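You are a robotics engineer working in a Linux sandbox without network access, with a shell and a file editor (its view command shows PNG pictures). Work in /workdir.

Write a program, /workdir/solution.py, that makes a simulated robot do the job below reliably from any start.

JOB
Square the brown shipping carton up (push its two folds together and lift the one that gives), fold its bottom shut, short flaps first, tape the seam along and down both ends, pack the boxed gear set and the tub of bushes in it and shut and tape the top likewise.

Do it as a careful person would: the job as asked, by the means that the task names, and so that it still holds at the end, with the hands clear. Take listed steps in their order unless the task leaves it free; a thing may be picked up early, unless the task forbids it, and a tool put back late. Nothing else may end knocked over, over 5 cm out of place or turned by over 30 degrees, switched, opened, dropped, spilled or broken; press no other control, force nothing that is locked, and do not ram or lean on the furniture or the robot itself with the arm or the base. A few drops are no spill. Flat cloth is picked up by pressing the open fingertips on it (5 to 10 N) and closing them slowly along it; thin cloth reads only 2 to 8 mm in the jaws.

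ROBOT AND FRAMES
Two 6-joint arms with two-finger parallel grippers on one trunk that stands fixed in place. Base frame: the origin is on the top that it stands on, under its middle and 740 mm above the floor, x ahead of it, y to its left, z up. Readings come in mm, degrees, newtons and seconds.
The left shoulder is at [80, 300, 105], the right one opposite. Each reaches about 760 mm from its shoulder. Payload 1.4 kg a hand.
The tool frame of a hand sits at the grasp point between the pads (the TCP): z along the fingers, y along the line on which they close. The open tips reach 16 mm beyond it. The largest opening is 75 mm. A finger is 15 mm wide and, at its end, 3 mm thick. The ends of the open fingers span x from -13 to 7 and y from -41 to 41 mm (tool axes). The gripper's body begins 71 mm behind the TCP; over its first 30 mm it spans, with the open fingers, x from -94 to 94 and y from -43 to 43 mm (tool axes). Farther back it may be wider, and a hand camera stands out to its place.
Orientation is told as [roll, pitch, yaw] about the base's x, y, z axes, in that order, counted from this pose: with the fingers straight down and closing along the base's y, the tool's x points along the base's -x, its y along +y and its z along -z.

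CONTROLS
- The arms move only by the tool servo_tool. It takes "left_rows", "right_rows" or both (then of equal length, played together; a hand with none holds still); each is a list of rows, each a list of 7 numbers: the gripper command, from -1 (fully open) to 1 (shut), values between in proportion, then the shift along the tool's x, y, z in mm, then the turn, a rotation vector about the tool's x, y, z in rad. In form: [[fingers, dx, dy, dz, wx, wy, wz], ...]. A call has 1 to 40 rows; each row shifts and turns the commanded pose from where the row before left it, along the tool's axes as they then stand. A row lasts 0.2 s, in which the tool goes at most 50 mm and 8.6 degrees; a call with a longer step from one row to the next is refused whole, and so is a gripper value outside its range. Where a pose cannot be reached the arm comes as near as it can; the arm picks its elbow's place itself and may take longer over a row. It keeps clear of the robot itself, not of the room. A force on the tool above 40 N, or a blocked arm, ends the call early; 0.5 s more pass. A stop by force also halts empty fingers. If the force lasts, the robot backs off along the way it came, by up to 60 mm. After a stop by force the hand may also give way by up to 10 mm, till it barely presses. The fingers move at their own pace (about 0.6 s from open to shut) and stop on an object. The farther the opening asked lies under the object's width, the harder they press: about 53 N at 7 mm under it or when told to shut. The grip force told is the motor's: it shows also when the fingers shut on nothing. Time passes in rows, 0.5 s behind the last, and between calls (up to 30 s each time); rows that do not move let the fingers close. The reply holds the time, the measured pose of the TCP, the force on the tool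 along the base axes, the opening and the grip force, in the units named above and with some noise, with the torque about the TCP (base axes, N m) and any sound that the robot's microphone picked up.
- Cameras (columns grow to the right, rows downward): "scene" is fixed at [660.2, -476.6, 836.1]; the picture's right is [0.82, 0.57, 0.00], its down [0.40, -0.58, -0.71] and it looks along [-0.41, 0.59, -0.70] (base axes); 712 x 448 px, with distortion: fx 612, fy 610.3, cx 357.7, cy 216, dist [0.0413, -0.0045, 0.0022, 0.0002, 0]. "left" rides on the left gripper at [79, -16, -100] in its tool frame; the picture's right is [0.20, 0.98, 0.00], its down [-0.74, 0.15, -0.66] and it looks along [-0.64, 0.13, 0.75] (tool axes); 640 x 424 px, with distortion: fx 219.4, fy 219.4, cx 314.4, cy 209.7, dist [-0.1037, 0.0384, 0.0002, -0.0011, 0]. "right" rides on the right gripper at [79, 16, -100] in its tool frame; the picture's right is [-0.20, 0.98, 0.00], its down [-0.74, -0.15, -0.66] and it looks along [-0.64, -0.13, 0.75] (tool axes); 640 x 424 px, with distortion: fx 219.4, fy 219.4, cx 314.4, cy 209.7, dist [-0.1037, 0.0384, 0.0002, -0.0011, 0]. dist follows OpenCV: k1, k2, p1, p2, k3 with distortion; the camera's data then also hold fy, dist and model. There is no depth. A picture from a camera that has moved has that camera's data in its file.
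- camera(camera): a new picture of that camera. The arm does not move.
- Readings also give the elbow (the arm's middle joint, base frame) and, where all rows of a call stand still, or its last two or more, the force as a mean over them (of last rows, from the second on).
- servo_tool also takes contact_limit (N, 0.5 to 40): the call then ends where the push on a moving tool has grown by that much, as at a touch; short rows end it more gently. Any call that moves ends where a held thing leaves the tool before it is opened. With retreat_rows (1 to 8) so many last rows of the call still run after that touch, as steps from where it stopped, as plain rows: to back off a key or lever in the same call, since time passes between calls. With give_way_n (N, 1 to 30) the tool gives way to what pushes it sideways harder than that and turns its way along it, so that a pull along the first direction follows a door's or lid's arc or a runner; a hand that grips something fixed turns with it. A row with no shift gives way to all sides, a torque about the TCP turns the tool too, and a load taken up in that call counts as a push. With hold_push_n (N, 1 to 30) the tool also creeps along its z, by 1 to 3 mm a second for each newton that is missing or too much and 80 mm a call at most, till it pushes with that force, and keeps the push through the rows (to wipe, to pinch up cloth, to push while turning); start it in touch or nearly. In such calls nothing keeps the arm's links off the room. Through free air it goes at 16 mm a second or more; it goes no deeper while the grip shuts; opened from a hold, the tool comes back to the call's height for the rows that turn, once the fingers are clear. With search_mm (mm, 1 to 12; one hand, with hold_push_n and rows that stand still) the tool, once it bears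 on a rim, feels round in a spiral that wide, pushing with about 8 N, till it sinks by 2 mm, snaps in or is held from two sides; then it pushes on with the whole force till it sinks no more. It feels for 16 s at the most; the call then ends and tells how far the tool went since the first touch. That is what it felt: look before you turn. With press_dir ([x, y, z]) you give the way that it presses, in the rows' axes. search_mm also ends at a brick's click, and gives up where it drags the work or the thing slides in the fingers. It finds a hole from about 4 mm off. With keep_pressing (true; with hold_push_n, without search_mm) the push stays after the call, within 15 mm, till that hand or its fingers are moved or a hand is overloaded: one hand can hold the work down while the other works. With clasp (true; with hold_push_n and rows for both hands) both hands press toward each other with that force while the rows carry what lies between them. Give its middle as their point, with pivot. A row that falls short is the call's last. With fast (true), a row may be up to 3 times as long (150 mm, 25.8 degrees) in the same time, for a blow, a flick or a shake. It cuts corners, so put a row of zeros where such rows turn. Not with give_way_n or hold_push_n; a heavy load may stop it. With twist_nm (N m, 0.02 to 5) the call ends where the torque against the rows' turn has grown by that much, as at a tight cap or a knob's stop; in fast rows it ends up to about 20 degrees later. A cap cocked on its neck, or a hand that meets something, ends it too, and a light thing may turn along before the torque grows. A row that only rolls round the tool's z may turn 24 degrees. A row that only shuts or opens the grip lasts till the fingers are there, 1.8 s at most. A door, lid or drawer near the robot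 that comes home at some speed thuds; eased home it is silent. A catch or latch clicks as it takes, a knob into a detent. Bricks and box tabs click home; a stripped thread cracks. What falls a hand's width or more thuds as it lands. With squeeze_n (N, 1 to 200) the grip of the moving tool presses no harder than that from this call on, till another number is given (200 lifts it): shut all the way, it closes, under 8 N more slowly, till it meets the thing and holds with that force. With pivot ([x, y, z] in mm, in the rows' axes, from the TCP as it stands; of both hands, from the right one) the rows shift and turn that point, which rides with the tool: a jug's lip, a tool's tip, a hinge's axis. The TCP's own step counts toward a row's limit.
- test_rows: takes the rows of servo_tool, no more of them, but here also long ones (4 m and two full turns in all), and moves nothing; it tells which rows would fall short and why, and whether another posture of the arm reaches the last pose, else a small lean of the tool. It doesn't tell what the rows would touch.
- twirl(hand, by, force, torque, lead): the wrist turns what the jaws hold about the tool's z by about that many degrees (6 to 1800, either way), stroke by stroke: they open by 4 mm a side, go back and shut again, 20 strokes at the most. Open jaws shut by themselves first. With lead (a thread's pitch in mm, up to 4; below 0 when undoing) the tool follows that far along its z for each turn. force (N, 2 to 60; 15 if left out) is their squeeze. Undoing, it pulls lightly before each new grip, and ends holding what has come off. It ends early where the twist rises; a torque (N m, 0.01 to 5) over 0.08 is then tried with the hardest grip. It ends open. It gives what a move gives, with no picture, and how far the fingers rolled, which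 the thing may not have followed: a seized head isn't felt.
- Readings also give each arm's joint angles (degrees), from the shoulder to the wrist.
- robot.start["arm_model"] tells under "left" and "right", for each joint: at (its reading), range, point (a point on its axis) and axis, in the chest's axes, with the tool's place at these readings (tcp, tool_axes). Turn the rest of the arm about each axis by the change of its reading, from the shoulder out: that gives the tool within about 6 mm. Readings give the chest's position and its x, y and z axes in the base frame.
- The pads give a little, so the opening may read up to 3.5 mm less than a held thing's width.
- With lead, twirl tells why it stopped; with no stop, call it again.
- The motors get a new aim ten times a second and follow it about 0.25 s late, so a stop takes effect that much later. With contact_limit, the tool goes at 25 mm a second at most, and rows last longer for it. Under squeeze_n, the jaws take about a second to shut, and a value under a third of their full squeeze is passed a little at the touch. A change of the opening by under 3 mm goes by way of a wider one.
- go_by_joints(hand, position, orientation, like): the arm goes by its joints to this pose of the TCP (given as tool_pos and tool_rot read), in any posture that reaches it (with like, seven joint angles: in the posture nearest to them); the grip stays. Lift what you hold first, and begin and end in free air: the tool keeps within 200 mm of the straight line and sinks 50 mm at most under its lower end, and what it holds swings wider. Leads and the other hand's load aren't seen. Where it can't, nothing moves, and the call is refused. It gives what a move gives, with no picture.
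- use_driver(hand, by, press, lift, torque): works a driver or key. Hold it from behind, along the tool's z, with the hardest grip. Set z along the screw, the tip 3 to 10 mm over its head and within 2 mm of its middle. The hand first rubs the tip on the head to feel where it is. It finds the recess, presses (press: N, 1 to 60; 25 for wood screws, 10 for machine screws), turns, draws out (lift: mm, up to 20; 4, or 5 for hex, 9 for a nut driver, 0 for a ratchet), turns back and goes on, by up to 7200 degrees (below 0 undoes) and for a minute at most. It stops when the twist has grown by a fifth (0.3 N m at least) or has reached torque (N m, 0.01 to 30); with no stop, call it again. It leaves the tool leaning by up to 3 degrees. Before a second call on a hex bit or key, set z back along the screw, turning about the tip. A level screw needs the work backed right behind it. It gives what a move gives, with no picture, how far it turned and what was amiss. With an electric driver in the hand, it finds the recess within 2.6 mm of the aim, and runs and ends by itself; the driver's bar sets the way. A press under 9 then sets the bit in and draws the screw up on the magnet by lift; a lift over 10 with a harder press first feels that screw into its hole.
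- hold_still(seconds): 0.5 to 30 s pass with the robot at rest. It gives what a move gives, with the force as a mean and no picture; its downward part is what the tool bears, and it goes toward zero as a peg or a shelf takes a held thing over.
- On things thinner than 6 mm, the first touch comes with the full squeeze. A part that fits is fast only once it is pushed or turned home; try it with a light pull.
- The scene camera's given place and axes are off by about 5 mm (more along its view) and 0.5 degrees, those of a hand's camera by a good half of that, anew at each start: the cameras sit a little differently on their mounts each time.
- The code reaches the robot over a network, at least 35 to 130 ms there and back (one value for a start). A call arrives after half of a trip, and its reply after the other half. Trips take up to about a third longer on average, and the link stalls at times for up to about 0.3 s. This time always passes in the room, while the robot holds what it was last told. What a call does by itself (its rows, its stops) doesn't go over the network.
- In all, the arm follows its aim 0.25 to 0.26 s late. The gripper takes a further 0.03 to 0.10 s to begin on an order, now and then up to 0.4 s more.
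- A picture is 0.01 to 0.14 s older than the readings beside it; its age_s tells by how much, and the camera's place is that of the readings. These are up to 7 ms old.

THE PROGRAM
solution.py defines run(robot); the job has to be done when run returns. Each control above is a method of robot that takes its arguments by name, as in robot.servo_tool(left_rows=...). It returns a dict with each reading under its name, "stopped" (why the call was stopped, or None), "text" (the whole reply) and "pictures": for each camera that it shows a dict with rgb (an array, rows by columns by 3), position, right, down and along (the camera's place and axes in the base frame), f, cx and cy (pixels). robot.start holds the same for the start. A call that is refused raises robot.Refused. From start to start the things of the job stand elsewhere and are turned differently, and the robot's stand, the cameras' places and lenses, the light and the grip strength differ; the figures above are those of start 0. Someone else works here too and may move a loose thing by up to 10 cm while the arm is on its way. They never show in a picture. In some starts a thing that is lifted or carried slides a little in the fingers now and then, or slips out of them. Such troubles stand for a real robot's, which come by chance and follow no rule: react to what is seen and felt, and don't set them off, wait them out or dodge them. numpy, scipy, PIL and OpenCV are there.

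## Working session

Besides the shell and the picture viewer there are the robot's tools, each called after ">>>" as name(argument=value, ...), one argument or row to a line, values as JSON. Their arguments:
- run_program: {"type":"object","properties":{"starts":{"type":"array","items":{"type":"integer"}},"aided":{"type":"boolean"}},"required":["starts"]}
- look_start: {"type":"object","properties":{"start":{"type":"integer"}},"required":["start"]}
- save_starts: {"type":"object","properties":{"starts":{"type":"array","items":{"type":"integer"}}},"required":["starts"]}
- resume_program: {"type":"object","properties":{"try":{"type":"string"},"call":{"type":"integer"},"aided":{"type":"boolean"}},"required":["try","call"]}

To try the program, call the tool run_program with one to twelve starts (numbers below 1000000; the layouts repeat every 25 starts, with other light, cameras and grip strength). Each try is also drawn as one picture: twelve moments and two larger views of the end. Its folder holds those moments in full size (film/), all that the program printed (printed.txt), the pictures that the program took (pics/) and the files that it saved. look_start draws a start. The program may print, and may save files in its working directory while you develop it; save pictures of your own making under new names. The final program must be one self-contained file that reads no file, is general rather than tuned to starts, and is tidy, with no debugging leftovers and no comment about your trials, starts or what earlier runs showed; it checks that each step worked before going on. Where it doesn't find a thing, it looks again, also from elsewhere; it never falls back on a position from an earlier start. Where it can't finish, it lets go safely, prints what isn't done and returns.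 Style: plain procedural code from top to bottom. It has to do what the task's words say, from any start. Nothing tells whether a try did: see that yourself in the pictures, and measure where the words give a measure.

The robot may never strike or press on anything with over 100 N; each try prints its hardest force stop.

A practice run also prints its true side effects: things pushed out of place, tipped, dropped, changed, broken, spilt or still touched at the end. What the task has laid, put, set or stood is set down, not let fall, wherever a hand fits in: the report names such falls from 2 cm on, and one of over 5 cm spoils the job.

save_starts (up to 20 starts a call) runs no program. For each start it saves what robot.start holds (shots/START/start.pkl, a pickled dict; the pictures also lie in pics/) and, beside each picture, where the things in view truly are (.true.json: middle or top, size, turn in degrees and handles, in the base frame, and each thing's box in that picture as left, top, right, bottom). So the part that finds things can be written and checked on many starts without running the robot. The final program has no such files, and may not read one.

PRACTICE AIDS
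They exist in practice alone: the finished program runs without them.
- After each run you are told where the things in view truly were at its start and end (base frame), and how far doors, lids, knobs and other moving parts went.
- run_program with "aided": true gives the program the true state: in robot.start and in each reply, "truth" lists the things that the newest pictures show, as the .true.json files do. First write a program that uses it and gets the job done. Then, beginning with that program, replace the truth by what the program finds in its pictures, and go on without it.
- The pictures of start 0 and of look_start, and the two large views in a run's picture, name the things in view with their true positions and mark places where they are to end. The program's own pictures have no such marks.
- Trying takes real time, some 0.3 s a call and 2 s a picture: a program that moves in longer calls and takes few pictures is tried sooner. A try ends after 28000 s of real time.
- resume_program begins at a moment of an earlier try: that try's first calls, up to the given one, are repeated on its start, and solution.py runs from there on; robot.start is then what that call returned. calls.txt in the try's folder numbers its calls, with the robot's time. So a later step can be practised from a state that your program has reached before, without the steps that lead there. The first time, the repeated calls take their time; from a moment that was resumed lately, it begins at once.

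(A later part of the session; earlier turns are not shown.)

```bash
cd /workdir; cat src/h_*.py src/k_*.py
```

```text
# ---------------------------------------------------------------- squaring the carton

HOME = np.array([0.0, -5.0, 95.0, 65.0, 0.0, 0.0])


def tip(hand):
    return at(tool(hand), S["tip"][hand])


def shifted(T, by):
    return frame(by) @ T


def use_fingertips(widths):
    for h in widths:
        S["tip"][h] = TIP
    if any(abs(S["jaws"][h] - w) > 0.5 for h, w in widths.items()):
        jaws(widths, squeeze_n=200)


def low_fold(box):
    """The frame on the table at the fold that stays down."""
    corner = at(box["T"], [-(LONG + WIDE * cos(box["angle"])) / 2, -WIDE / 2 * sin(box["angle"]), 0])
    return spot(corner[0], corner[1], yaw_of(box["T"]))


def drag_flat(goal):
    """Slide the flat carton to a place under the spread fingertips of one hand."""
    middle = on_table(S["box"]["T"])
    options = [(h, spot(x, 0, yaw) @ tip_at([0, 0, 11], lean(0, 8, 180))) for h in HANDS for x in (0, -40) for yaw in range(0, 360, 30)]
    hand, press = max(options, key=lambda o: min(grip_ease(o[0], T @ o[1]) + 0.05 * ik(o[0], T @ o[1])[1] for T in (middle, goal)))
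    make_room(hand, middle @ press)
    make_room(hand, goal @ press)
    use_fingertips({hand: 75.0})
    travel(hand, shifted(middle @ press, 30 * EZ))
    settle(hand)
    straight({hand: middle @ press}, 6)
    straight({hand: middle @ press}, pushes={hand: -6 * EZ}, least=3)
    through({hand: [T @ press for T in glide(middle, goal, 8)]}, {hand: 2 * unit((goal - middle)[:3, 3]) - 6 * EZ})
    beyond = goal
    for _ in range(3):
        here = on_table(tool(hand) @ inv(press))
        show(hand)  #D
        if np.all(np.less(apart(here, goal), (3, 1.5))):
            break
        beyond = goal @ inv(here) @ beyond
        straight({hand: beyond @ press}, 4)
    straight({hand: goal @ press}, pushes={hand: -6 * EZ}, least=2)
    show(hand)  #D
    straight({hand: shifted(goal @ press, 3 * EZ)}, pushes={hand: NO_PUSH}, least=2)
    straight({hand: shifted(goal @ press, 40 * EZ)}, 12)
    note_carton(flat_at(goal))


def square_up():
    """Push the folds together and lift the one that gives, till the walls stand."""
    fold = low_fold(S["box"])
    along, yaw = fold[:3, 0], yaw_of(fold)
    lifter = "left" if along[1] > 0 else "right"
    stop, s = OTHER[lifter], SIDE[lifter]
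    # The hands work a little beyond the walls' middle, where the lifting one is clear of its own shoulder.
    inward = frame(s * np.clip(228 - at(fold, [LONG + WIDE, 0, 0])[0], 0, 28) * EY)
    fold = fold @ inv(inward)
    use_fingertips({lifter: 0, stop: 0})

    def lifting(point, tilt, skew=0.0):
        return tip_at(point, lean(yaw + 180 - s * skew, tilt, -90 * s))

    def stopping(point, tilt):
        return tip_at(point, lean(yaw, tilt, 90 * s))

    rest = at(fold, [-9, 0, -2])
    travel(lifter, lifting(at(fold, [382, 0, 35]), 15, -24))
    travel(stop, stopping(at(fold, [-20, 0, 35]), 30))
    straight({lifter: lifting(at(fold, [378, 0, 3]), 15, -24), stop: stopping(at(fold, [-12, 0, 3]), 30)}, 6)
    straight({stop: stopping(rest, 30)}, 3, {stop: 2 * along - 8 * EZ}, least=3)
    straight({lifter: lifting(at(fold, [346, 0, 2]), 15, -4)}, 4)
    straight({lifter: aim(lifter), stop: aim(stop)}, 4, {lifter: -4 * along, stop: 6 * along - 11 * EZ}, least=2)
    corner = tip(stop) * [1, 1, 0] + 2 * EZ
    span = np.linalg.norm((tip(lifter) - corner)[:2])
    along = unit((tip(lifter) - corner) * [1, 1, 0])

    def slope(rise):
        return along * cos(rise) + EZ * sin(rise)

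    def squeezing(rise, bevel, tilt):
        return {lifter: lifting(corner + (span - 3) * slope(rise), bevel - rise), stop: stopping(rest, tilt)}

    straight(squeezing(8, 15, 30), 8)
    straight(squeezing(14, 3, 42), 8, {lifter: -6 * slope(14)})
    # The walls part when the fingertips bear right on the creases, so they are rolled over the folds.
    parted = False
    for force, bevel, tilt in ((12, 3, 46), (16, 3, 49), (19, 3, 52), (20, 3, 42), (21, 3, 32), (24, 3, 52), (25, 3, 42), (25, 9, 30),
                               (28, 18, 50), (29, 12, 38), (30, 6, 24), (30, 0, 42), (30, 16, 52), (30, 8, 24)):
        straight(squeezing(14, bevel, tilt), 4, {lifter: -force * slope(14), stop: 0.7 * force * along - 12 * EZ}, least=3)
        parted = span - np.linalg.norm(tip(lifter) - tip(stop)) > 13
        say('squeeze', force, bevel, tilt, round(span - np.linalg.norm(tip(lifter) - tip(stop)), 1), *[(np.round(S["now"][h + "_ft_force"]), felt_push(h).round()) for h in (lifter, stop)])  #D
        if parted:
            break
    straight({h: aim(h) for h in HANDS}, 4, {lifter: -9 * slope(14), stop: 6 * along - 9 * EZ}, least=3)
    fold = spot(*(corner + 4 * along)[:2], atan2(along[1], along[0]))
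    if not parted:
        straight(squeezing(0, 15, 30), 8)
        straight({lifter: shifted(aim(lifter), 30 * along + 5 * EZ), stop: shifted(aim(stop), 20 * EZ - 12 * along)},
                 8, {h: np.zeros(3) for h in HANDS})
        note_carton(lying(fold @ inward, FLAT))
        return
    folds = [at(fold, [LONG + WIDE * cos(a), 0, CARD + WIDE * sin(a)]) for a in np.arange(40, 107, 3.0)]
    path = [lifting(p + 9 * along - 12 * EZ, -5) for p in folds]
    straight({lifter: path[0], stop: stopping(rest, 50)}, 5, {lifter: -6 * slope(16)}, least=4)
    through({lifter: path}, {lifter: [-5 * unit(p - corner) for p in folds]})
    wait(10)
    show(lifter); tell()  #D
    through({lifter: path[:2:-2]}, {lifter: np.zeros(3)})
    straight({lifter: shifted(aim(lifter), 30 * along + 15 * EZ)}, 15)
    tell()  #D
    note_carton(lying(fold @ inward, 61))
    overbend(fold, inward, lifter)


def overbend(fold, inward, hand):
    """Lean the walls well past upright and hold them there, since the creases spring back."""
    along, stop = fold[:3, 0], OTHER[hand]
    use_fingertips({hand: 36})

    def straddling(angle, off=0.0):
        top = 2 * CARD + WIDE * sin(angle)
        wall = (CARD + (top - 19 - CARD) * cos(angle)) / sin(angle)
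        point = at(fold, [LONG + wall - 15.3 + 0.7 * off, 0, top - 9.5 + 0.7 * off])
        return tip_at(point, lean(yaw_of(fold) + 180, 32, -90 * SIDE[hand]))

    def push(angle, spring):
        steep = np.interp(angle, [60, 100, 135], [38, 70, 88])
        return max(4.0, spring / sin(angle - steep)) * -(along * cos(steep) + EZ * sin(steep))

    def rising(angles):
        through({hand: [straddling(a) for a in angles]}, {hand: [push(a, (a - 55) / 16) for a in angles]})

    straight({hand: straddling(61, 30)}, 15)
    straight({hand: straddling(61)}, 6)
    rising(np.linspace(61, 103, 14))
    show(hand); tell()  #D
    straight({stop: shifted(aim(stop), 12 * EZ - 15 * along)}, 8, {stop: np.zeros(3)})
    note_carton(lying(fold @ inward, 103))
    travel(stop, HOME, margin=12)
    tell()  #D
    rising(np.linspace(103, 138, 12)[1:])
    wait(16)
    show(hand); tell()  #D
    back = np.linspace(138, 82, 15)[1:]
    through({hand: [straddling(a) for a in back]}, {hand: [push(max(a, 110), (a - 82) / 12) for a in back]})
    show(hand); tell()  #D
    straight({hand: straddling(82, 30)}, 6, {hand: np.zeros(3)})
    note_carton(lying(fold @ inward, 85))


# ---------------------------------------------------------------- taping

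GUN_WEIGHT, GUN_MIDDLE = 4.5, np.array([15.0, -3.0, 29.0])
END = LONG / 2 + CARD
TAIL = 50.0  # how far the roller goes down each end
PRESS, HOLD = 6.3, 13.0  # newtons on the roller, and under the hand that holds the carton
NO_PUSH = np.zeros(3)


def seam_frame(box):
    """A frame on the shut side that is up, with x along the seam and away from the robot."""
    T = box["T"]
    yaw = wrap(2 * yaw_of(T)) / 2
    return spot(T[0, 3], T[1, 3], yaw, T[2, 3] + HIGH / 2 + CARD)


def rolling(seam, along, up, forward):
    """The tool's pose with the roller's axle at a place of the seam's frame and the gun leaning forward."""
    R = ry(forward) @ np.column_stack([-EZ, -EX, EY])
    return seam @ frame([along, 0, up], R) @ frame(-ROLLER) @ S["grip"]


def holding(seam, along, up, skew, tilt):
    """The right hand with a fingertip on either side of the seam."""
    return touching(at(seam, [along, 0, up]), lean(yaw_of(seam) + skew, tilt, 180), -EZ)


def hold_flaps():
    """Press both long flaps flat with the open fingers of the right hand, near the seam's far end."""
    seam = seam_frame(S["box"])
    use_fingertips({"right": 75.0})
    travel("right", holding(seam, 58, 65, 36, 46), margin=10)
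    settle("right", within=2.5)
    straight({"right": holding(seam, 60, 6, 38, 40)}, 8, {"right": -2 * EZ})
    straight({"right": holding(seam, 65, -2, 50, 40)}, 5, {"right": -9 * EZ})


def lift_holder():
    straight({"right": aim("right") @ frame([0, 0, -35])}, 8, {"right": NO_PUSH})
    travel("right", HOME, margin=14)


def bring_gun():
    """Hang the gun before the carton's near end, by way of the air over the carton."""
    seam = seam_frame(S["box"])
    make_room("left", rolling(seam, -END, 100, 8))
    travel("left", rolling(seam, -40, 105, 12), margin=25, pace=0.7)
    straight({"left": rolling(seam, -END - ROLLER_RADIUS - 28, 100, 8)}, 14)
    straight({"left": rolling(seam, -END - ROLLER_RADIUS - 24, -TAIL, 7)}, 16)


def measure_grip():
    """See with the other hand's camera how the gun hangs in the fingers, and where the carton stands."""
    G = tool("left") @ inv(S["grip"])
    watch("right", np.vstack([at(G, GUN_BALLS[:, :3]), carton_points(S["box"])[::9]]), 35, 130)
    check_hold("left")
    views = take("scene", "right")
    if not see_grip("left", views + take("left")):
        raise Trouble("the gun has slid in the fingers")
    box, share = fit_carton(shaded(views, [block(tool("left") @ inv(S["grip"]), [-154, -63, 0], [154, 63, 58])]), S["box"], 110)
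    judge(box, share)  #D
    if share > 0.55 and apart(box["T"], S["box"]["T"])[0] > 20:
        raise Trouble("the carton has been moved")


def roll(along, up, forward, push, step=4.0, least=1, hold=None):
    """Take the roller to a place of the seam's frame with a push (along, up); gives what is heard on the way."""
    seam = seam_frame(S["box"])
    goals, pushes = {"left": rolling(seam, along, up, forward)}, {"left": seam[:3, [0, 2]] @ push}
    if hold is not None:
        goals["right"], pushes["right"] = aim("right"), seam[:3, [0, 2]] @ hold
    before = len(S["heard"])
    straight(goals, step, pushes, least)
    say('roll', round(along), up, forward, roller().round(0), felt_push("left"), S["heard"][before:])  #D
    return S["heard"][before:]


def roller():
    return at(inv(seam_frame(S["box"])), tip("left"))


def tape_near_end():
    """Stick the tape's end to the near wall and roll it up and over the edge; False if no tape comes off."""
    r = ROLLER_RADIUS
    for press in (PRESS, PRESS + 2, PRESS + 4):
        roll(-END - r - 16, -TAIL, 5, (0, 0), 6)
        settle("left", within=2.5)
        roll(-END - r, -TAIL, 5, (0.7, 0))
        roll(-END - r, -TAIL, 5, (press, 0), least=4, hold=(-0.4 * press, -HOLD))
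        near = roller()[0] + r - 2
        if "rip" in roll(near - r, -9, 5, (press, 0), 5):
            break
        roll(-END - r - 16, -12, 5, (0, 0), least=4, hold=(0, -9))
    else:
        return False
    tell()  #D
    roll(near - r, 3, 5, (1, 0), least=3, hold=(0, -9))
    roll(near - r, r + 11, 5, (0.4, 0))
    for ahead in (13, 18, 23, 28):
        roll(near + ahead, r + 7, 5, (0, 0))
        if roller()[0] > near + 8:
            break
    roll(near + ahead, r, 5, (0.4, -PRESS), least=5)
    return "snap" not in S["heard"]


def tape_along():
    """Roll the tape along the seam, and set the right hand on it behind the gun; False if it has torn."""
    seam, r = seam_frame(S["box"]), ROLLER_RADIUS
    roll(0, r, 25, (0, -PRESS), 5)
    if "rip" not in roll(60, r, 40, (0, -PRESS), 5) or "snap" in S["heard"]:
        return False
    mates = [np.vstack(body("left", S["aim"]["left"]))] * 2
    choice = easiest("right", [(s, t) for s in (45, 30, 60) for t in (35, 45, 25)],
                     lambda c: [holding(seam, -55, up, *c) for up in (25, 0)], [None] * 2, 75.0, mates)
    travel("right", holding(seam, -55, 25, *choice), margin=14)
    straight({"right": holding(seam, -55, -2, *choice)}, 6)
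    roll(60, r, 42, (0, -PRESS), least=3, hold=(0, -HOLD))
    roll(END - 15, r, 48, (0, -PRESS), 5)
    return True


def tape_far_end():
    """Roll the tape over the far edge and down the wall, and tip the blade into it; False if it ends too high."""
    r = ROLLER_RADIUS
    roll(END + 1, r, 48, (0, -PRESS), 3)
    roll(END + r, r - 2, 50, (0, -1), least=3)
    for more in (0, 4, 8, 12, 16):
        roll(END + r + 9 + more, -12 - more / 2, 52, (0, 0))
        if roller()[2] < -9:
            break
    roll(END + r, -13, 52, (-0.7, -0.5))
    roll(END + r, -13, 52, (-PRESS, -0.7), least=4, hold=(0.4 * PRESS, -HOLD))
    for pull in (0.7, 2.5, 5):
        roll(END + r, -TAIL, 52, (-PRESS, -pull), least=2)
        if roller()[2] < 12 - TAIL:
            break
    whole = roller()[2] < 20 - TAIL and "snap" not in S["heard"]
    tell()  #D
    for forward in (42, 35, 28, 20):
        if "snap" in roll(END + r, -TAIL, forward, (-PRESS, -0.7), 6):
            break
    roll(END + r + 8, -TAIL, forward, (0, 0), least=4, hold=(0, -6))
    roll(END + r + 25, 20 - TAIL, 45, (0, 0), 8)
    return whole


def tape_seam():
    """Lay one strip up the near end, along the seam and down the far end; True if it is whole."""
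    S["heard"] = ""
    whole = tape_near_end()
    lift_holder()
    if whole and tape_along():
        whole = tape_far_end()
        lift_holder()
        return whole
    roll(roller()[0], 80, np.interp(roller()[0], [-80, 60], [8, 40]), (0, 0), 10)
    return False
```

```bash
cd /workdir; cat src/p_*.py src/x_*.py src/e_*.py
```

```text
# ---------------------------------------------------------------- the job

def plan_places():
    """Choose where to square, turn and tape the carton: as far out as the table and the leaflet allow."""
    side = np.sign(S["box"]["T"][1, 0])

    def fits(T, a, b, bearing):
        rim = np.column_stack([at(T, border(a, b, 5)), np.zeros(32)])
        return block_gaps(rim, POLE + S["things"].get("leaflet", [])).min() > 12 and inside_table(at(T, [bearing, 0, 0])) > 0

    for t in np.linspace(0, 1, 11):
        S["station"] = spot(250 - 49 * t, 90 + 45 * t, 40 + 10 * t)
        if fits(S["station"], END, WIDE / 2 + CARD, END):
            break
    for x in np.arange(235, 199, -5):
        S["bench"] = spot(x, 60 * side, 90 * side)
        if fits(S["bench"], (LONG + WIDE) / 2, HIGH / 2 + FLAP, 0) and inside_table([x + 75, 0, 0]) > 0:
            break
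    S["work area"] = [block(S["bench"], [-260, -135, 0], [225, 135, 200]), block(np.eye(4), [90, -130, 0], [x + 160, 265, 200]),
                      block(S["station"], [-280, -45, 0], [0, 45, 200]), block(S["station"], [-130, -100, 0], [150, 100, 200])]
    S["packer"] = {"gear set": "left" if S["gear set"][1, 3] > 40 else "right", "tub": "left"}
    say('places', S["station"][:2, 3], x)  #D


def clear_table():
    """Put the goods out of the way, each in reach of the hand that will pack it."""
    plan_places()
    for name in sorted(GOODS, key=lambda name: max(best_grip(h, name, S[name], False)[1] for h in HANDS) < 8):
        hand_to(S["packer"][name], name, True, S["work area"])


def square():
    for _ in range(7):
        box = observe([lying(low_fold(S["box"]), a) for a in (FLAT, 65, 45, 95, 25)])
        far, angle = apart(on_table(box["T"]), S["bench"])
        if box["angle"] > 73:
            return
        if box["angle"] < 10 and (far > 14 or angle > 5):
            drag_flat(S["bench"])
        else:
            square_up()
    raise Trouble("the walls do not stay up")


def bring_carton(place, within=8.0, degrees=4.0):
    """Carry the carton till it is seen at the place."""
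    for _ in range(4):
        T = S["box"]["T"]
        by = wrap(2 * (yaw_of(place) - yaw_of(T))) / 2
        if np.linalg.norm((place - T)[:2, 3]) < within and abs(by) < degrees:
            return
        carry(*place[:2, 3], by)
        observe()
        within, degrees = within + 3, degrees + 1
    raise Trouble("the carton does not come to its place")


def stand_carton(up):
    """Turn the carton between the hands till its bottom (up is 1) or its top (-1) is up."""
    place = spot(S["bench"][0, 3], 85, 90)
    for _ in range(4):
        if up * S["box"]["T"][2, 2] > 0.5:
            return
        bring_carton(place, 22, 5)
        before, axis = S["box"], up * S["box"]["T"][:3, 2]
        quarter_turn(-np.sign(axis[0]) if abs(axis[0]) > 0.5 else 1, place)
        observe([before])
    raise Trouble("the carton does not turn over")


def fold_shut(overbend):
    """Fold the side that is up shut, short flaps first; overbend tells how far these can be pushed in."""
    jams = overbend < 140
    for _ in range(7):
        short, long = (S["box"]["flaps"][list(flaps_on_top(pair).values())] for pair in ((0, 1), (2, 3)))
        if long.min() > 40:
            return
        if short.min() < 65 and long.max() < 20:
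            fold_short(overbend)
        else:
            bring_carton(S["station"], 14, 6)
            if jams and long.max() < 33:
                trap_short_flaps()
            else:
                fold_long()
                jams = True
        observe()
    raise Trouble("the flaps do not stay folded")


def fold_bottom():
    stand_carton(1)
    fold_shut(150)


def fold_top():
    observe()
    bring_carton(S["station"], 14, 6)
    fold_shut(128)


def tape():
    flaps = loose_flaps(S["box"])
    if flaps:
        bring_carton(S["station"], 10, 4)
        hand_to("left", "gun")
        pick("left", "gun", True)
        bring_gun()
        measure_grip()
        hold_flaps()
        whole = tape_seam()
        note_carton(bent(S["box"], flaps, 90 if whole else 55))
        put("left", S["gun"])
        if observe()["flaps"][flaps].min() < 78 or not whole:
            raise Trouble("the tape does not hold the flaps from end to end")
        S["taped"] += flaps
        note_carton(bent(S["box"], flaps, 90))
    return_gun()


def turn_over():
    stand_carton(-1)
    bring_carton(S["station"], 14, 5)


def return_gun():
    place = S["gun's place"]
    far, angle = apart(S["gun"], place)
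    if far > 25 or angle > 12:
        hand = "left" if place[1, 3] > 0 else "right"
        hand_to(hand, "gun", False)
        pick(hand, "gun", False)
        put(hand, place)


STEPS = [("find the things", look_round), ("clear the table's middle", clear_table), ("square the carton up", square),
         ("fold the bottom shut", fold_bottom), ("tape the bottom", tape), ("turn the carton over", turn_over),
         ("pack the gear set", partial(pack, "gear set", 0)), ("pack the tub", partial(pack, "tub", 180)),
         ("fold the top shut", fold_top), ("tape the top", tape)]


def back_off(hand):
    """Stop pushing and draw the hand back from what it touches."""
    follow({hand: [S["aim"][hand]] * 2}, {hand: NO_PUSH})
    T, gap = aim(hand), room(hand)
    ways = [true_ik(hand, shifted(T, d * unit(way))) for d in (25, 50) for way in (EZ, EZ - T[:3, 2], -T[:3, 2])]
    best = max([S["aim"][hand]] + [q for q, spare in ways if spare > 0], key=lambda q: min(gap(q), 25))
    follow({hand: np.linspace(S["aim"][hand], best, 6)})
    anchor(hand)


def let_go():
    """Free both hands, set down what they hold, and look again at all that may have moved."""
    for hand in HANDS:
        back_off(hand)
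    for hand in HANDS:
        name = S["holds"][hand]
        if name and holds_on(hand):
            put(hand, S[name])
        elif name:
            release(hand, name)
            seek(name)
    if "table" in S:
        observe()


def attempt(name, step):
    """Do a step; True if it worked."""
    try:
        step()
    except (Trouble, S["robot"].Refused) as why:
        where()  #D
        print("Could not %s: %s" % (name, why))
        return False
    return True


def run(robot):
    begin(robot)
    draw_postures()
    for hand in HANDS:
        anchor(hand)
    for k, (name, step) in enumerate(STEPS):
        for _ in range(3):
            if attempt(name, step):
                break
            attempt("let go", let_go)
        else:
            print("Not done: " + ", ".join(name for name, _ in STEPS[k:]))
            break
    for hand in HANDS:
        attempt("take the %s hand clear" % hand, partial(travel, hand, HOME))

import pickle, time, copy, sys, traceback
np.set_printoptions(suppress=True,linewidth=220,precision=1)
LOG=[]; OUT=open('out.txt','w')
def say(*a): print(*a,file=OUT); OUT.flush()
class Counted:
    def __init__(s,robot,n=0): s.r=robot; s.n=n; s.start=robot.start; s.Refused=robot.Refused; s.truth=robot.start.get('truth')
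    def __getattr__(s,name):
        def f(**k):
            r=getattr(s.r,name)(**k); s.n+=1; s.truth=r.get('truth',s.truth)
            extra=[l for l in r['text'].split('\n') if not l.startswith(('t:','left_','right_','chest','left joints','right joints','stops so'))]
            extra=[l for l in extra if not ('rip' in l or 'snap' in l)]
            if extra and name!='camera': say('  !',s.n,str(extra)[:400])
            F=[round(float(np.linalg.norm(r.get(h+'_ft_force',0)))) for h in HANDS]
            if max(F)>25 and name!='camera': say('  F',s.n,F,[f.name for f in traceback.extract_stack() if f.name not in ('send','follow','through','straight','f')][-1])
            return r
        return f
def mark(name):
    pickle.dump((S['robot'].n,{k:v for k,v in S.items() if k not in('robot',)}),open(f'state_{name}.pkl','wb')); say('MARK',name,'call',S['robot'].n,'t',S['now']['t'])
def restore(robot,path):
    n,st=pickle.load(open(path,'rb')); S['taped']=[]; S['fetched']=[]; S.update(st); S['robot']=Counted(robot,n)
def snap(*cams,tag=''):
    for c in cams:
        r=S['robot'].camera(camera=c); p=dict(r['pictures'][c])
        LOG.append(dict(cam=c,tag=tag,pic=p,now={k:v for k,v in S['now'].items() if k not in('pictures','text','truth')},truth=r.get('truth'),told=dict(S['told'])))
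    return p
def dump(): pickle.dump(LOG,open('log.pkl','wb'))
def truth(): return {t['name'].replace('brown shipping carton','c'):t for t in S['robot'].truth}
def tell(tag=''):
    T=truth(); s=''
    for n in sorted(T):
        t=T[n]
        if 'now' in t and (abs(t['now'])>1 and 'back wall' not in n): s+=' '+''.join(w[0] for w in n.split()[1:])+'=%.1f'%t['now']
        elif n=='c' or (n=='red tape gun' and t['centre'][2]>32): s+=f" {n[:3]}{[int(x) for x in t['centre']]} y{t.get('yaw')} t{t.get('tilt')}"
    say('   T',tag,s)
def show(h,tag=''):
    n=S['now']; tip=frame(S['tip'][h]); A=aim(h)@tip; T=tool(h)@tip
    extra=[l for l in n['text'].split('\n') if not l.startswith(('t:','left_','right_','chest','left joints','right joints','stops so'))]
    say(tag,S['robot'].n,n['t'],h[0],'aim',A[:3,3].round(0),'d',(T-A)[:3,3].round(1),'push',felt_push(h).round(1),n[h+'_opening'],extra or '')
def cal9():
    for h in HANDS:
        z=np.load(f'/workdir/v/cal9_{h}.npy').reshape(8,6); S['errors'][h]=z[[0,2,3,4,5,6,7,1]]
LIMIT=2400
def watchdog():
    import threading, os, faulthandler
    def bark():
        say('WATCHDOG'); faulthandler.dump_traceback(file=OUT); OUT.flush()
        try: dump()
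        finally: os._exit(3)
    t=threading.Timer(LIMIT,bark); t.daemon=True; t.start(); return t
def run(robot):
    dog=watchdog(); t0=time.time()
    try: trial(robot)
    except Exception: where()
    dump(); dog.cancel(); say('real',round(time.time()-t0))
def ang():
    T=truth(); return [T[n]['now'] for n in ('c left wall','c right wall') if n in T][0]

WALLS=['left','right','front','back']
def true_box(T=None):
    T=T or truth(); names=[f'c {w} wall' for w in WALLS]+[f'c {w} {e} flap' for e in ('bottom','top') for w in WALLS]; names[2]='c'
    old=S.setdefault('tb',dict(a=2.,f=np.zeros(8)))
    for n in names[:2]:
        if n in T: old['a']=T[n]['now']
    if names[3] in T: old['a']=180-T[names[3]]['now']
    for k in range(8):
        if names[4+k] in T: old['f'][k]=T[names[4+k]]['now']
    B=carton_blocks(carton(np.eye(4),old['a'],old['f'])); I=[i for i,n in enumerate(names) if n in T]
    P=np.array([B[i][0][:3,3] for i in I]); Q=np.array([T[names[i]]['centre'] for i in I])
    R=Rotation.align_vectors(Q-Q.mean(0),P-P.mean(0))[0].as_matrix()
    return carton(frame(Q.mean(0)-R@P.mean(0),R),old['a'],old['f'])
def like(b,guess):
    return min([b,spun(b)],key=lambda c:apart(c['T'],guess['T'])[1])
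def tell(tag=''):
    b=true_box(); b=like(b,S['box']) if 'box' in S else b
    e=Rotation.from_matrix(b['T'][:3,:3]).as_euler('xyz',degrees=True)
    say('   T',tag,b['T'][:3,3].round(0),'rpy',e.round(0),'a',round(b['angle'],1),b['flaps'].round(0))
def true_find(guess=None):
    return note_carton(like(true_box(),guess or S['box']))
_through=through
def through(paths,pushes=None,**o):
    n=max(len(p) for p in paths.values()); m=S.get('split')
    if not m or n<=m+2: return _through(paths,pushes,**o)
    for i in range(0,n,m):
        ok=_through({h:p[i:i+m] for h,p in paths.items()},pushes and {h:(p[i:i+m] if np.ndim(p)==2 else p) for h,p in pushes.items()},**o)
        S.get('each',lambda:[show(h,' .') for h in paths])()
        [snap(c) for c in S.get('cams',['scene'])]; tell()
    return ok
def onwalls(pair=(0,1)):
    b=like(true_box(),S['box'])
    say('  on',*[at(inv(wall_frames(b)[k]),tip(h)).round(0) for h,k in facing_walls(b,pair).items()])
def gun(h='left'):
    T=truth(); t=T.get('red tape gun')
    if t:
        G=tool(h)@inv(S['grip']); say('   G centre',at(inv(G),t['centre']).round(0),'handle',at(inv(G),t['handles'][0]).round(0),'torques',(felt_torques(h)*100).round(0))
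def others():
    for n,t in truth().items():
        if not n.startswith(('c','blue','boxed','tub','red tape gun')): say('   O',t)
def true_grip(h='left'):
    t=truth()['red tape gun']; G=tool(h)@inv(S['grip']); c=at(inv(G),t['centre']); d=c-at(inv(G),t['handles'][0])
    R=ry(atan2(-d[2],d[0])); in_hand(h,inv(frame(c-R@[0,0,29],R))@S['grip'])
def log(c):
    n=S['now']; p=dict(n['pictures'][c]); p['png']=cv2.imencode('.png',np.asarray(p.pop('rgb'),np.uint8))[1]
    LOG.append(dict(cam=c,tag=S.get('stage',''),call=S['robot'].n,pic=p,now={k:v for k,v in n.items() if k not in('pictures','text','truth')},truth=n.get('truth'),told=dict(S['told']),
        S=copy.deepcopy({k:S[k] for k in S if k not in ('robot','now','postures','eyes')})))
def snap(*cams,tag=''): return take(*cams)


def judge(b,share):
    if b is None: return say('   V none')
    t=like(true_box(),b); 
    say('   V',round(share,2),b['T'][:3,3].round(0),'yaw',round(yaw_of(b['T'])),'a',round(b['angle']),b['flaps'].round(0),'| err',(b['T']-t['T'])[:3,3].round(0),round(apart(b['T'],t['T'])[1],1),round(b['angle']-t['angle'],1),(b['flaps']-t['flaps']).round(0).astype(int))
def steps(robot,first=0,last=99,state=None,tries=3):
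    if state is True: pass
    elif state: restore(robot,f'/workdir/runs/{state}/state_{first}.pkl')
    else:
        begin(Counted(robot)); draw_postures()
        for h in HANDS: anchor(h)
    for k,(name,step) in list(enumerate(STEPS))[first:last]:
        S['stage']=k
        for _ in range(tries):
            if attempt(name,step): break
            if tries>1: attempt("let go", let_go)
        else: return
        mark(k+1)
    if last==99:
        for hand in HANDS: attempt("clear", partial(travel, hand, HOME))
        take('scene'); tell()


def where():
    e=sys.exc_info(); say('EXC',repr(e[1])[:200],' > '.join(f'{f.name}:{f.lineno}' for f in traceback.extract_tb(e[2])[-9:]))


def restore_log(robot,run,k,call):
    restore(robot,f'/workdir/runs/{run}/state_{k}.pkl')
    e=[e for e in pickle.load(open(f'/workdir/runs/{run}/log.pkl','rb')) if e['call']==call][0]
    S.update(e['S']); S['now']={**e['now'],**robot.start}; S['robot'].n=call
    if 'aim' in e['S']: return
    for h in HANDS:
        take_over(h); S['told'][h]=e['told'][h]; S['cmd'][h]=fk(h,e['told'][h]); S['jaws'][h]=opening(h)


# ---------------------------------------------------------------- the things of the job

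LONG, WIDE, HIGH, CARD, FLAP = 210.0, 150.0, 96.0, 4.0, 75.0
FLAT = 2.0  # the angle between the walls of the flat carton
ON_SIDE = rx(90)
GOODS = {"gear set": (104.0, 54.0, 36.0), "tub": (55.0, 55.0, 38.0)}
ROLLER, ROLLER_RADIUS = np.array([141.0, -49.0, 29.0]), 12.0
GUN_GRIP = frame([-58, -17, 20], pointing(-EZ, EX))
GUN_BALLS = np.array([[141, -49, 16, 14], [141, -49, 42, 14], [115, -25, 14, 16], [115, -25, 44, 16], [90, -15, 29, 30],
                      [58, 8, 29, 37], [33, 33, 29, 37], [8, 8, 29, 37], [33, -17, 29, 37], [-25, -17, 15, 25],
                      [-110, -17, 29, 20], [-140, -17, 29, 20]], float)


def carton(T, angle, flaps=None):
    """A carton's state. Its frame is at its middle, x along the seam and z toward flaps 0 to 3."""
    return {"T": T, "angle": float(angle), "flaps": np.zeros(8) if flaps is None else np.array(flaps, float)}


def wall_frames(box):
    """The middles of the walls' inner faces (short, short, long, long), each with y pointing inward."""
    T, a = box["T"], box["angle"]
    across = WIDE / 2 * np.array([cos(a), sin(a), 0])
    return [T @ frame(-LONG / 2 * EX, rz(a - 180)), T @ frame(LONG / 2 * EX, rz(a)),
            T @ frame(-across), T @ frame(across, rz(180))]


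def flap_frame(box, k, angle=None):
    """A flap's frame on its crease: z toward its free edge, y toward its inner side."""
    upright = frame(R=np.eye(3) if k < 4 else ry(180))
    crease = HIGH / 2 - (CARD if k % 4 < 2 else 0)
    return wall_frames(box)[k % 4] @ upright @ frame(crease * EZ, rx(-(box["flaps"][k] if angle is None else angle)))


def carton_blocks(box):
    """Four walls and eight flaps."""
    halves = [WIDE / 2, WIDE / 2, LONG / 2, LONG / 2]
    tops = [HIGH / 2 - CARD] * 2 + [HIGH / 2] * 2
    walls = [block(W, [-w, -CARD, -h], [w, 0, h]) for W, w, h in zip(wall_frames(box), halves, tops)]
    return walls + [block(flap_frame(box, k), [3 - halves[k % 4], -CARD, 0], [halves[k % 4] - 3, 0, FLAP])
                    for k in range(8)]


def lying(fold, angle):
    """The carton on its side; fold is a frame on the table at the fold that stays down."""
    return carton(fold @ frame([(LONG + WIDE * cos(angle)) / 2, 0, CARD + WIDE / 2 * sin(angle)], ON_SIDE), angle)


def moved(box, T):
    return carton(T, box["angle"], box["flaps"])


def spun(box):
    """The same carton, told in a frame that is turned half round its z."""
    return carton(box["T"] @ frame(R=rz(180)), box["angle"], box["flaps"][[1, 0, 3, 2, 5, 4, 7, 6]])


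def upended(box):
    """The same carton, told in a frame that is turned half round its x."""
    return carton(box["T"] @ frame(R=rx(180)), 180 - box["angle"], box["flaps"][[4, 5, 7, 6, 0, 1, 3, 2]])


def yaw_of(T):
    return atan2(T[1, 0], T[0, 0])


def spot(x, y, yaw, z=0.0):
    return frame([x, y, z], rz(yaw))


def note_carton(box):
    S["box"], S["things"]["carton"] = box, carton_blocks(box)
    return box
```

```bash
cd /workdir; cat src/m_*.py src/d_*.py
```

```text
# ---------------------------------------------------------------- picking up and setting down

HOVER = 65 * EZ
GRIP_WIDTHS = {"gear set": (30, 60), "tub": (30, 60), "gun": (15, 30)}
FLOOR = 2 * CARD


def good_grip(offset, tilt):
    return frame([offset, 0, 28], lean(0, tilt, 180))


def grips(name, for_work):
    """Tool poses in a thing's frame: those to pack or to tape with, or all that do to move it."""
    if name == "gun":
        return [GUN_GRIP @ frame(R=ry(-4) @ rz(spin)) for spin in ((0,) if for_work else (0, 180))]
    spins = range(0, 360, 180 if name == "gear set" else 30)
    offset = 28 if for_work and name == "gear set" else 0
    return [frame(R=rz(spin)) @ good_grip(offset, tilt) for tilt in ((38,) if for_work else (8, 30, 19, 42)) for spin in spins]


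def thing_balls(name):
    if name == "gun":
        return GUN_BALLS
    reach = GOODS[name][0] / 2 - 27
    return np.array([[x, 0, 24, 33] for x in (-reach, 0, reach)])


def in_hand(hand, name, grip):
    """Note that the hand holds a thing; grip is the tool's pose in the thing's frame."""
    balls = thing_balls(name)
    S["things"].pop(name, None)
    S["holds"][hand], S["grip"] = name, grip
    S["held"][hand] = np.column_stack([at(inv(grip), balls[:, :3]), balls[:, 3]])
    if name == "gun":
        S["load"][hand], S["tip"][hand] = (GUN_WEIGHT, at(inv(grip), GUN_MIDDLE)), at(inv(grip), ROLLER)


def empty(hand):
    S["holds"][hand], S["held"][hand], S["load"][hand] = None, np.zeros((0, 4)), (0.0, np.zeros(3))
    S["tip"][hand], S["push"][hand] = np.zeros(3), np.zeros(6)


def grip_ease(hand, T):
    poses = (T, shifted(T, HOVER))
    if min(ik(hand, P)[1] for P in poses) < 0:
        return -99.0
    return min(min(ease(hand, P, S["things"]["carton"], 75.0).min() for P in poses), 28.0)


def best_grip(hand, name, T, for_work):
    """The grip that suits the hand best for the thing at T, and its ease."""
    shape = S["things"].pop(name, None)
    choices = grips(name, for_work)
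    scores = [grip_ease(hand, T @ grip) - 0.05 * k - 0.02 * abs(ik(hand, T @ grip)[0][5]) for k, grip in enumerate(choices)]
    if shape:
        S["things"][name] = shape
    return choices[int(np.argmax(scores))], max(scores)


def make_room(hand, T):
    """Take the other hand away if it is near where this one is to go."""
    other, there = OTHER[hand], np.vstack(body(hand, true_ik(hand, T)[0]))
    if ball_gap(there, body(other, S["aim"][other])[0][:FIXED]) < 50:
        travel(other, HOME + [25 * SIDE[other], -20, 15, 0, 0, 0], margin=14)


def holds_on(hand):
    name = S["holds"][hand]
    say('hold', name, opening(hand))  #D
    return GRIP_WIDTHS[name][0] < opening(hand) < GRIP_WIDTHS[name][1]


def check_hold(hand):
    if not holds_on(hand):
        raise Trouble("the %s has slipped out of the fingers" % S["holds"][hand])


def release(hand, name):
    jaws({hand: 60.0 if name == "gun" else 75.0}, squeeze_n=200)
    empty(hand)


def see_grip(hand, views):
    """Note how the gun hangs in the fingers, where it may have slid or sagged; True if it is still held well."""
    G, pivot = tool(hand) @ inv(S["first grip"]), frame(S["first grip"][:3, 3])
    views = shaded(views, S["things"]["carton"])

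    def hanging(x):
        return G @ pivot @ nudge(x) @ inv(pivot)

    slips = lattice(np.arange(-16, 29, 4), np.arange(-40, 5, 4), np.arange(-3, 31, 3))
    poses = [hanging([along, 0, out, 0, sag, 0]) for along, out, sag in slips]
    scores = sum(weight * evidence(views, kinds, np.array([at(T, points) for T in poses])).mean(1)
                 for kinds, weight, points in LOOKS["held gun"]) - 0.002 * np.linalg.norm(slips, axis=1)
    G = poses[scores.argmax()]
    x, share = fit(views, lambda x: outline("gun", hanging(x)), "red orange card", [6, 1.5, 4, 1, 4, 1], (8, 5, 4))
    in_hand(hand, "gun", inv(hanging(x)) @ tool(hand))
    say('grip', slips[scores.argmax()], scores.max().round(2), x, round(share, 2), S["grip"][:3, 3], atan2(S["grip"][0, 2], -S["grip"][2, 2]).round(1)); gun(hand)  #D
    return S["grip"][2, 3] < 33 and abs(S["grip"][0, 2]) < sin(13)


def hover_over(hand, name, for_work):
    """Bring the open hand over a thing and look at it from there, till it lies as expected; gives the grip."""
    for _ in range(4):
        grip = best_grip(hand, name, S[name], for_work)[0]
        make_room(hand, S[name] @ grip)
        travel(hand, shifted(S[name] @ grip, HOVER), margin=16)
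        settle(hand)
        was, yaws = S[name], [0] if name == "tub" else yaw_of(S[name]) + np.arange(-40, 41, 4)
        now = find(shaded(take(hand, "scene"), S["things"]["carton"]), name, was[:2, 3], (110, 110), yaws)
        far, angle = apart(was, seek(name) if now is None else note(name, now))
        if far < 14 and angle < 8:
            return grip
    raise Trouble("the %s does not stay where it is seen" % name)


def pick(hand, name, for_work):
    """Grip a thing from above and lift it; grip it anew if it is missed or slips."""
    for _ in range(4):
        release(hand, name)
        grip = S["first grip"] = hover_over(hand, name, for_work)
        T = S[name] @ grip
        straight({hand: shifted(T, 34 * EZ)}, 10)
        settle(hand)
        straight({hand: T}, 8)
        if tool(hand)[2, 3] > T[2, 3] + 9:
            say('came down on it')  #D
            straight({hand: shifted(T, HOVER)}, 10)
            continue
        jaws({hand: 0.0}, squeeze_n=200 if name == "gun" else 35)
        in_hand(hand, name, grip)
        straight({hand: shifted(T, HOVER)}, 10)
        if not holds_on(hand):
            note(name, S[name])
        elif name != "gun" or see_grip(hand, take(hand, "scene")):
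            return
        else:
            set_down(hand, S[name])
    release(hand, name)
    raise Trouble("the %s does not stay in the fingers" % name)


def set_down(hand, place):
    """Lower what the hand holds over a place on the table, and let go."""
    name, T = S["holds"][hand], place @ S["grip"]
    straight({hand: shifted(T, 8 * EZ)}, 10)
    check_hold(hand)
    straight({hand: shifted(T, -4 * EZ)}, 3)
    weight, S["tip"][hand] = S["load"][hand]
    if weight:
        straight({hand: shifted(T, -EZ)}, 3, {hand: -weight * EZ}, least=4)
    release(hand, name)
    straight({hand: shifted(T, HOVER)}, 14)
    note(name, place)


def put(hand, place):
    """Carry what the hand holds to a place on the table and set it down."""
    make_room(hand, place @ S["grip"])
    travel(hand, shifted(place @ S["grip"], HOVER), margin=22, pace=0.7)
    settle(hand, within=3.0)
    check_hold(hand)
    if S["holds"][hand] == "gun":
        see_grip(hand, take(hand, "scene"))
    set_down(hand, place)


def free_places(name, hands, keep_out):
    """Places for a thing that are clear of all else, those handiest for these hands first."""
    balls = thing_balls(name)
    feet = [block(frame(foot(h)), [-45, -105, -105], [45, 105, 100]) for h in HANDS]
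    blocks = POLE + feet + [b for other, thing in S["things"].items() if other != name for b in thing]
    spots, found = lattice(np.arange(0, 580, 20), np.arange(-700, 701, 20), 0), []
    for yaw in range(0, 360, {"gun": 15, "gear set": 30, "tub": 45}[name]):
        laid = np.tile(np.column_stack([balls[:, :3] @ rz(yaw).T * [1, 1, 0.3], balls[:, 3]]), (len(spots), 1, 1))
        laid[..., :3] += spots[:, None]
        gaps, clear = (block_gaps(laid.reshape(-1, 4), near).reshape(len(spots), -1).min(1) for near in (blocks, keep_out + feet))
        edge = (inside_table(laid[..., :3]) - laid[..., 3]).min(1)
        held = spots + rz(yaw) @ grips(name, False)[0][:3, 3]
        cost = np.max([np.abs(np.linalg.norm((held - foot(h))[:, :2], axis=1) - 320) for h in hands], axis=0)
        cost -= 2 * np.minimum(gaps, 55) + 2 * np.minimum(edge, 25)
        found += [(cost[k], *spots[k, :2], yaw) for k in np.flatnonzero((gaps > 22) & (clear > 0) & (edge > 4))]
    return [spot(*place) for _, *place in sorted(found)]


def place_for(name, hand, grip, taker, for_work, keep_out):
    """A free place where this hand can set the thing down and the taker can pick it up, or None."""
    best, tried = (4.0, None), 0
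    for place in free_places(name, {hand, taker}, keep_out):
        if tried > 150 or best[0] > 17:
            break
        if ik(hand, place @ grip)[1] > 6 and any(ik(taker, place @ g)[1] > 6 for g in grips(name, for_work)):
            shape, tried = S["things"].pop(name, []), tried + 1
            score = grip_ease(hand, place @ grip)
            S["things"][name] = shape
            if score > best[0]:
                best = max(best, (min(score, best_grip(taker, name, place, for_work)[1]), place), key=lambda b: b[0])
    return best[1]


def hand_to(taker, name, for_work=True, keep_out=()):
    """Move a thing, from hand to hand if need be, till it lies clear of the boxes and in the taker's reach."""
    balls, keep_out = thing_balls(name), list(keep_out)
    for _ in range(4):
        here = np.column_stack([at(S[name], balls[:, :3]), balls[:, 3]])
        if best_grip(taker, name, S[name], for_work)[1] > 2 and (not keep_out or block_gaps(here, keep_out).min() > -12):
            return
        hand = max(HANDS, key=lambda h: best_grip(h, name, S[name], False)[1] + 15 * (h == taker))
        grip = best_grip(hand, name, S[name], False)[0]
        place = place_for(name, hand, grip, taker, for_work, keep_out)
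        if place is None and hand != taker:
            place = place_for(name, hand, grip, taker, False, [])
        if place is None:
            break
        say('move', name, hand, place[:2, 3], round(yaw_of(place)))  #D
        pick(hand, name, False)
        put(hand, place if name == "gun" else on_table(place @ grip @ inv(S["grip"])))
    raise NoWay("there is no free place for the %s" % name)


# ---------------------------------------------------------------- packing

def reaching(hand, T):
    """The pose, leaned away from the shoulder as far as the wrist needs to bend and to clear the carton."""
    axis, middle = unit(np.cross(T[:3, 3] - foot(hand), EZ)), T[:3, 3] + 50 * EZ
    for angle in np.radians(np.arange(0, 46, 2)):
        P = frame(middle, turn(axis * angle)) @ frame(-middle) @ T
        q, spare = true_ik(hand, P)
        if spare > 5 and block_gaps(body(hand, q)[0][HAND_BALLS:FIXED], S["things"]["carton"]).min() > 0:
            break
    return P


def lower_in(hand, name, end):
    """Set one of the goods down at one end of the open carton."""
    def inside(x, z):
        seam = seam_frame(S["box"])
        return reaching(hand, spot(*seam[:2, 3], yaw_of(seam) + end, FLOOR) @ frame([x, 0, z]) @ good_grip(0, 38))

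    way = [(48, 205), (52, 153), (62, 135), (62, 85), (54, 50)]
    observe(hands=[OTHER[hand]])
    make_room(hand, inside(*way[0]))
    travel(hand, inside(*way[0]), margin=20, pace=0.7)
    settle(hand, within=2.5)
    check_hold(hand)
    for point in way[1:] + [(54, 8)]:
        straight({hand: inside(*point)}, 9)
    show(hand)  #D
    straight({hand: inside(54, -3)}, 3)
    show(hand); tell()  #D
    jaws({hand: 70.0})
    empty(hand)
    for point in way[::-1]:
        straight({hand: inside(*point)}, 14)


def is_packed(hand, name):
    """Look into the carton for the colour of one of the goods."""
    points = at(on_table(S["box"]["T"]), lattice(np.arange(-100, 101, 5), np.arange(-65, 66, 5), FLOOR + GOODS[name][2]))
    make_room(hand, tip_at(points.mean(0) + 220 * EZ, lean(-45 * SIDE[hand], 30, 0)))
    watch(hand, points[::37], 82)
    views = shaded(take(hand), S["things"]["carton"])
    area = 25 * (evidence(views, "blue" if name == "tub" else "paper", points) > 0.3).sum()
    say('packed', name, area)  #D
    return area > 400


def pack(name, end):
    hand = S["packer"][name]
    if name not in S["fetched"] or not is_packed(hand, name):
        hand_to(hand, name)
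        pick(hand, name, True)
        S["fetched"].append(name)
        lower_in(hand, name, end)
        if not is_packed(hand, name):
            raise Trouble("the %s is not seen in the carton" % name)
    S["things"].pop(name, None)

# ---------------------------------------------------------------- keeping clear

POLE = drum(np.eye(4), 26, 0, 900, 4) + drum(np.eye(4), 45, 0, 90, 4) + [block(np.eye(4), [-70, -70, 600], [70, 70, 1200])]
HAND_BALLS = 2 * len(FINGER_BALLS) + len(PALM_BALLS)
FOREARM, UPPER_ARM, FIXED = -13, -9, -5  # where these parts begin among an arm's balls
RANDOM = np.random.default_rng(0)


def ball_gap(a, b):
    return (np.linalg.norm(a[:, None, :3] - b[None, :, :3], axis=2) - a[:, None, 3] - b[None, :, 3]).min()


def block_gaps(balls, blocks):
    """For each ball, its distance from the nearest of the boxes."""
    T, half = np.array([b[0] for b in blocks]), np.array([b[1] for b in blocks])
    d = np.abs((balls[None, :, :3] - T[:, None, :3, 3]) @ T[:, :3, :3]) - half[:, None]
    return (np.linalg.norm(np.maximum(d, 0), axis=2) + np.minimum(d.max(2), 0)).min(0) - balls[:, 3]


def body(hand, q, width=None):
    """Balls where an arm truly is, and those of what it holds."""
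    errors = S["errors"][hand]
    q, base = q + errors[0], stand(hand, errors)
    balls = arm_balls(hand, q, max(S["jaws"][hand], opening(hand)) if width is None else width)
    balls[:, :3] = at(base, balls[:, :3])
    held = S["held"][hand].copy()
    if len(held):
        held[:, :3] = at(base @ fk(hand, q), held[:, :3])
    return balls, held


def own_gap(balls):
    """How far a hand keeps from its own arm."""
    return min(ball_gap(balls[:HAND_BALLS + 2], balls[UPPER_ARM:]), ball_gap(balls[HAND_BALLS - 2:HAND_BALLS], balls[FOREARM:UPPER_ARM]))


def room(hand, ignore=(), other=None, width=None):
    """A function that tells how many mm an arm at given joint angles keeps from everything."""
    blocks = POLE + [b for name, thing in S["things"].items() if name not in ignore for b in thing]
    mate = np.vstack(body(OTHER[hand], S["aim"][OTHER[hand]] if other is None else other))
    skip = 8 if "table" in ignore else 0

    def gap(q):
        balls, held = body(hand, q, width)
        moving = np.vstack([balls[:FIXED], held])
        low = balls[skip:FIXED] if skip else moving
        return min(block_gaps(moving, blocks).min(), (low[:, 2] - low[:, 3]).min(), own_gap(balls),
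                   ball_gap(held, balls[FOREARM:]) if len(held) else 1e3,
                   1e3 if "arm" in ignore else ball_gap(moving, mate))

    return gap


def route(hand, start, goal, gap, margin):
    """Joint angles to pass on a free way from start to goal."""
    ends = [(q, gap(q)) for q in (start, goal)]

    def free(a, b):
        t, span = 0.0, np.abs(b - a) @ [8.0, 8.0, 8.0, 5.0, 4.0, 3.0] + 1e-6
        while t < 1:
            q = a + t * (b - a)
            need = min([margin] + [g - 3 + 0.5 * np.abs(q - end).max() for end, g in ends])
            spare = gap(q) - need
            if spare < 0 or np.abs(ik(hand, fk(hand, q))[0] - q).max() > 1:
                return False
            t += max(spare, 15.0) / span
        return True

    if free(start, goal):
        return [start, goal]
    low = np.array([min(start[0], goal[0]) - 35, -55, 50, -60, -65, -112])
    high = np.array([max(start[0], goal[0]) + 35, 45, 155, 84, 65, 112])
    trees = [[(start, -1)], [(goal, -1)]]
    for k in range(1500):
        tree, facing = trees[k % 2], trees[1 - k % 2]
        target = np.clip(RANDOM.uniform(low, high), Q_MIN + 4, Q_MAX - 4)
        i = int(np.argmin([np.linalg.norm(q - target) for q, _ in tree]))
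        new = tree[i][0] + (target - tree[i][0]) * min(1.0, RANDOM.uniform(10, 50) / np.linalg.norm(target - tree[i][0]))
        if not free(new, tree[i][0]):
            continue
        tree.append((new, i))
        j = int(np.argmin([np.linalg.norm(q - new) for q, _ in facing]))
        if free(new, facing[j][0]):
            halves = []
            for nodes, n in ((tree, len(tree) - 1), (facing, j)):
                halves.append([])
                while n >= 0:
                    halves[-1].append(nodes[n][0])
                    n = nodes[n][1]
            way = halves[k % 2][::-1] + halves[1 - k % 2]
            for _ in range(25):
                a, b = np.sort(RANDOM.uniform(0, len(way) - 1, 2))
                qa, qb = (way[int(t)] + t % 1 * (way[int(t) + 1] - way[int(t)]) for t in (a, b))
                if int(a) < int(b) and free(qa, qb):
                    way = way[:int(a) + 1] + [qa, qb] + way[int(b) + 1:]
            return way
    raise NoWay("the %s arm finds no free way" % hand)


def travel(hand, goal, ignore=(), margin=22.0, pace=1.0):
    """Take a hand through free air to a pose or to joint angles."""
    if np.ndim(goal) == 2:
        goal, spare = true_ik(hand, goal)
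        if spare < -3:
            raise NoWay("a pose is out of the %s arm's reach" % hand)
    if np.abs(joints(hand) - S["aim"][hand]).max() > 3.5:
        say('ANCHOR', hand, joints(hand) - S["aim"][hand])  #D
        anchor(hand)
    way = route(hand, S["aim"][hand], goal, room(hand, ignore), margin)
    fine = np.vstack([np.linspace(a, b, int(np.abs(b - a).max() / 3) + 2) for a, b in zip(way, way[1:])])
    poses = [fk(hand, q) for q in fine]
    costs = np.array([apart(a, b) for a, b in zip(poses, poses[1:])]) / [36.0, 7.0]
    rows = np.r_[0, np.cumsum(np.maximum(costs.max(1), np.abs(np.diff(fine, axis=0)).max(1) / 7.0) + 1e-9)] / pace
    steps = np.r_[0.45, np.ones(int(rows[-1])), 0.45, 0.15]
    marks = np.cumsum(steps) / steps.sum() * rows[-1]
    S["trim"][hand], S["push"][hand] = np.zeros(6), np.zeros(6)
    follow({hand: np.column_stack([np.interp(marks, rows, column) for column in fine.T])})


def lean(azimuth, tilt, roll):
    """Tool axes: the fingers tilt from straight down toward an azimuth; without roll the camera is on top."""
    return rz(azimuth) @ ry(-tilt) @ rz(180 + roll) @ DOWN


def tip_at(point, R):
    return frame(point, R) @ frame(-TIP)


def ease(hand, T, shapes, width=0.0, mate=None):
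    """How well a pose at work suits an arm: the least of its clearances, in mm."""
    q, spare = true_ik(hand, T)
    balls, _ = body(hand, q, width)
    others = POLE + [b for name, thing in S["things"].items() if name != "carton" for b in thing]
    gaps = [2.0 * spare - 8, block_gaps(balls[:FIXED], others).min(), (balls[8:FIXED, 2] - balls[8:FIXED, 3]).min() + 8,
            own_gap(balls) - 4]
    if shapes:
        gaps.append(block_gaps(balls[10:FIXED], shapes).min() + 8)
    if mate is not None:
        gaps.append(ball_gap(balls[:FIXED], mate) + 4)
    return np.array(gaps)


def touching(point, R, way):
    """The pose in which the fingertips, moving that way, just meet a face at the point."""
    corners = np.array([[x, y, 16.0] for x in (-12, 7) for y in (-3, 3)]) - TIP
    corners = corners @ R.T
    share = np.exp((corners @ way - (corners @ way).max()) / 1.5)
    return tip_at(point - share @ corners / share.sum(), R)


def easiest(hand, choices, path, shapes, width=0.0, mates=None, enough=20.0):
    """The first choice whose path(choice) suits the arm well among the shapes at each pose, or else the best."""
    best = (-np.inf, None)
    for choice in choices:
        poses = path(choice)
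        score = min(2.0 * ik(hand, T)[1] for T in poses)
        for T, near, mate in zip(poses, shapes, mates or [None] * len(poses)):
            if score > best[0]:
                score = min(score, ease(hand, T, near, width, mate).min())
        if score > best[0]:
            best = (score, choice)
        if score > enough:
            break
    say('easiest', hand, round(best[0]), np.array(best[1]))  #D
    return best[1]


def leans(azimuths, tilts, rolls):
    """All blends of these angles, those that stand early in the lists first."""
    ranked = sorted(np.ndindex(len(azimuths), len(tilts), len(rolls)), key=sum)
    return [(azimuths[i], tilts[j], rolls[k]) for i, j, k in ranked]
```

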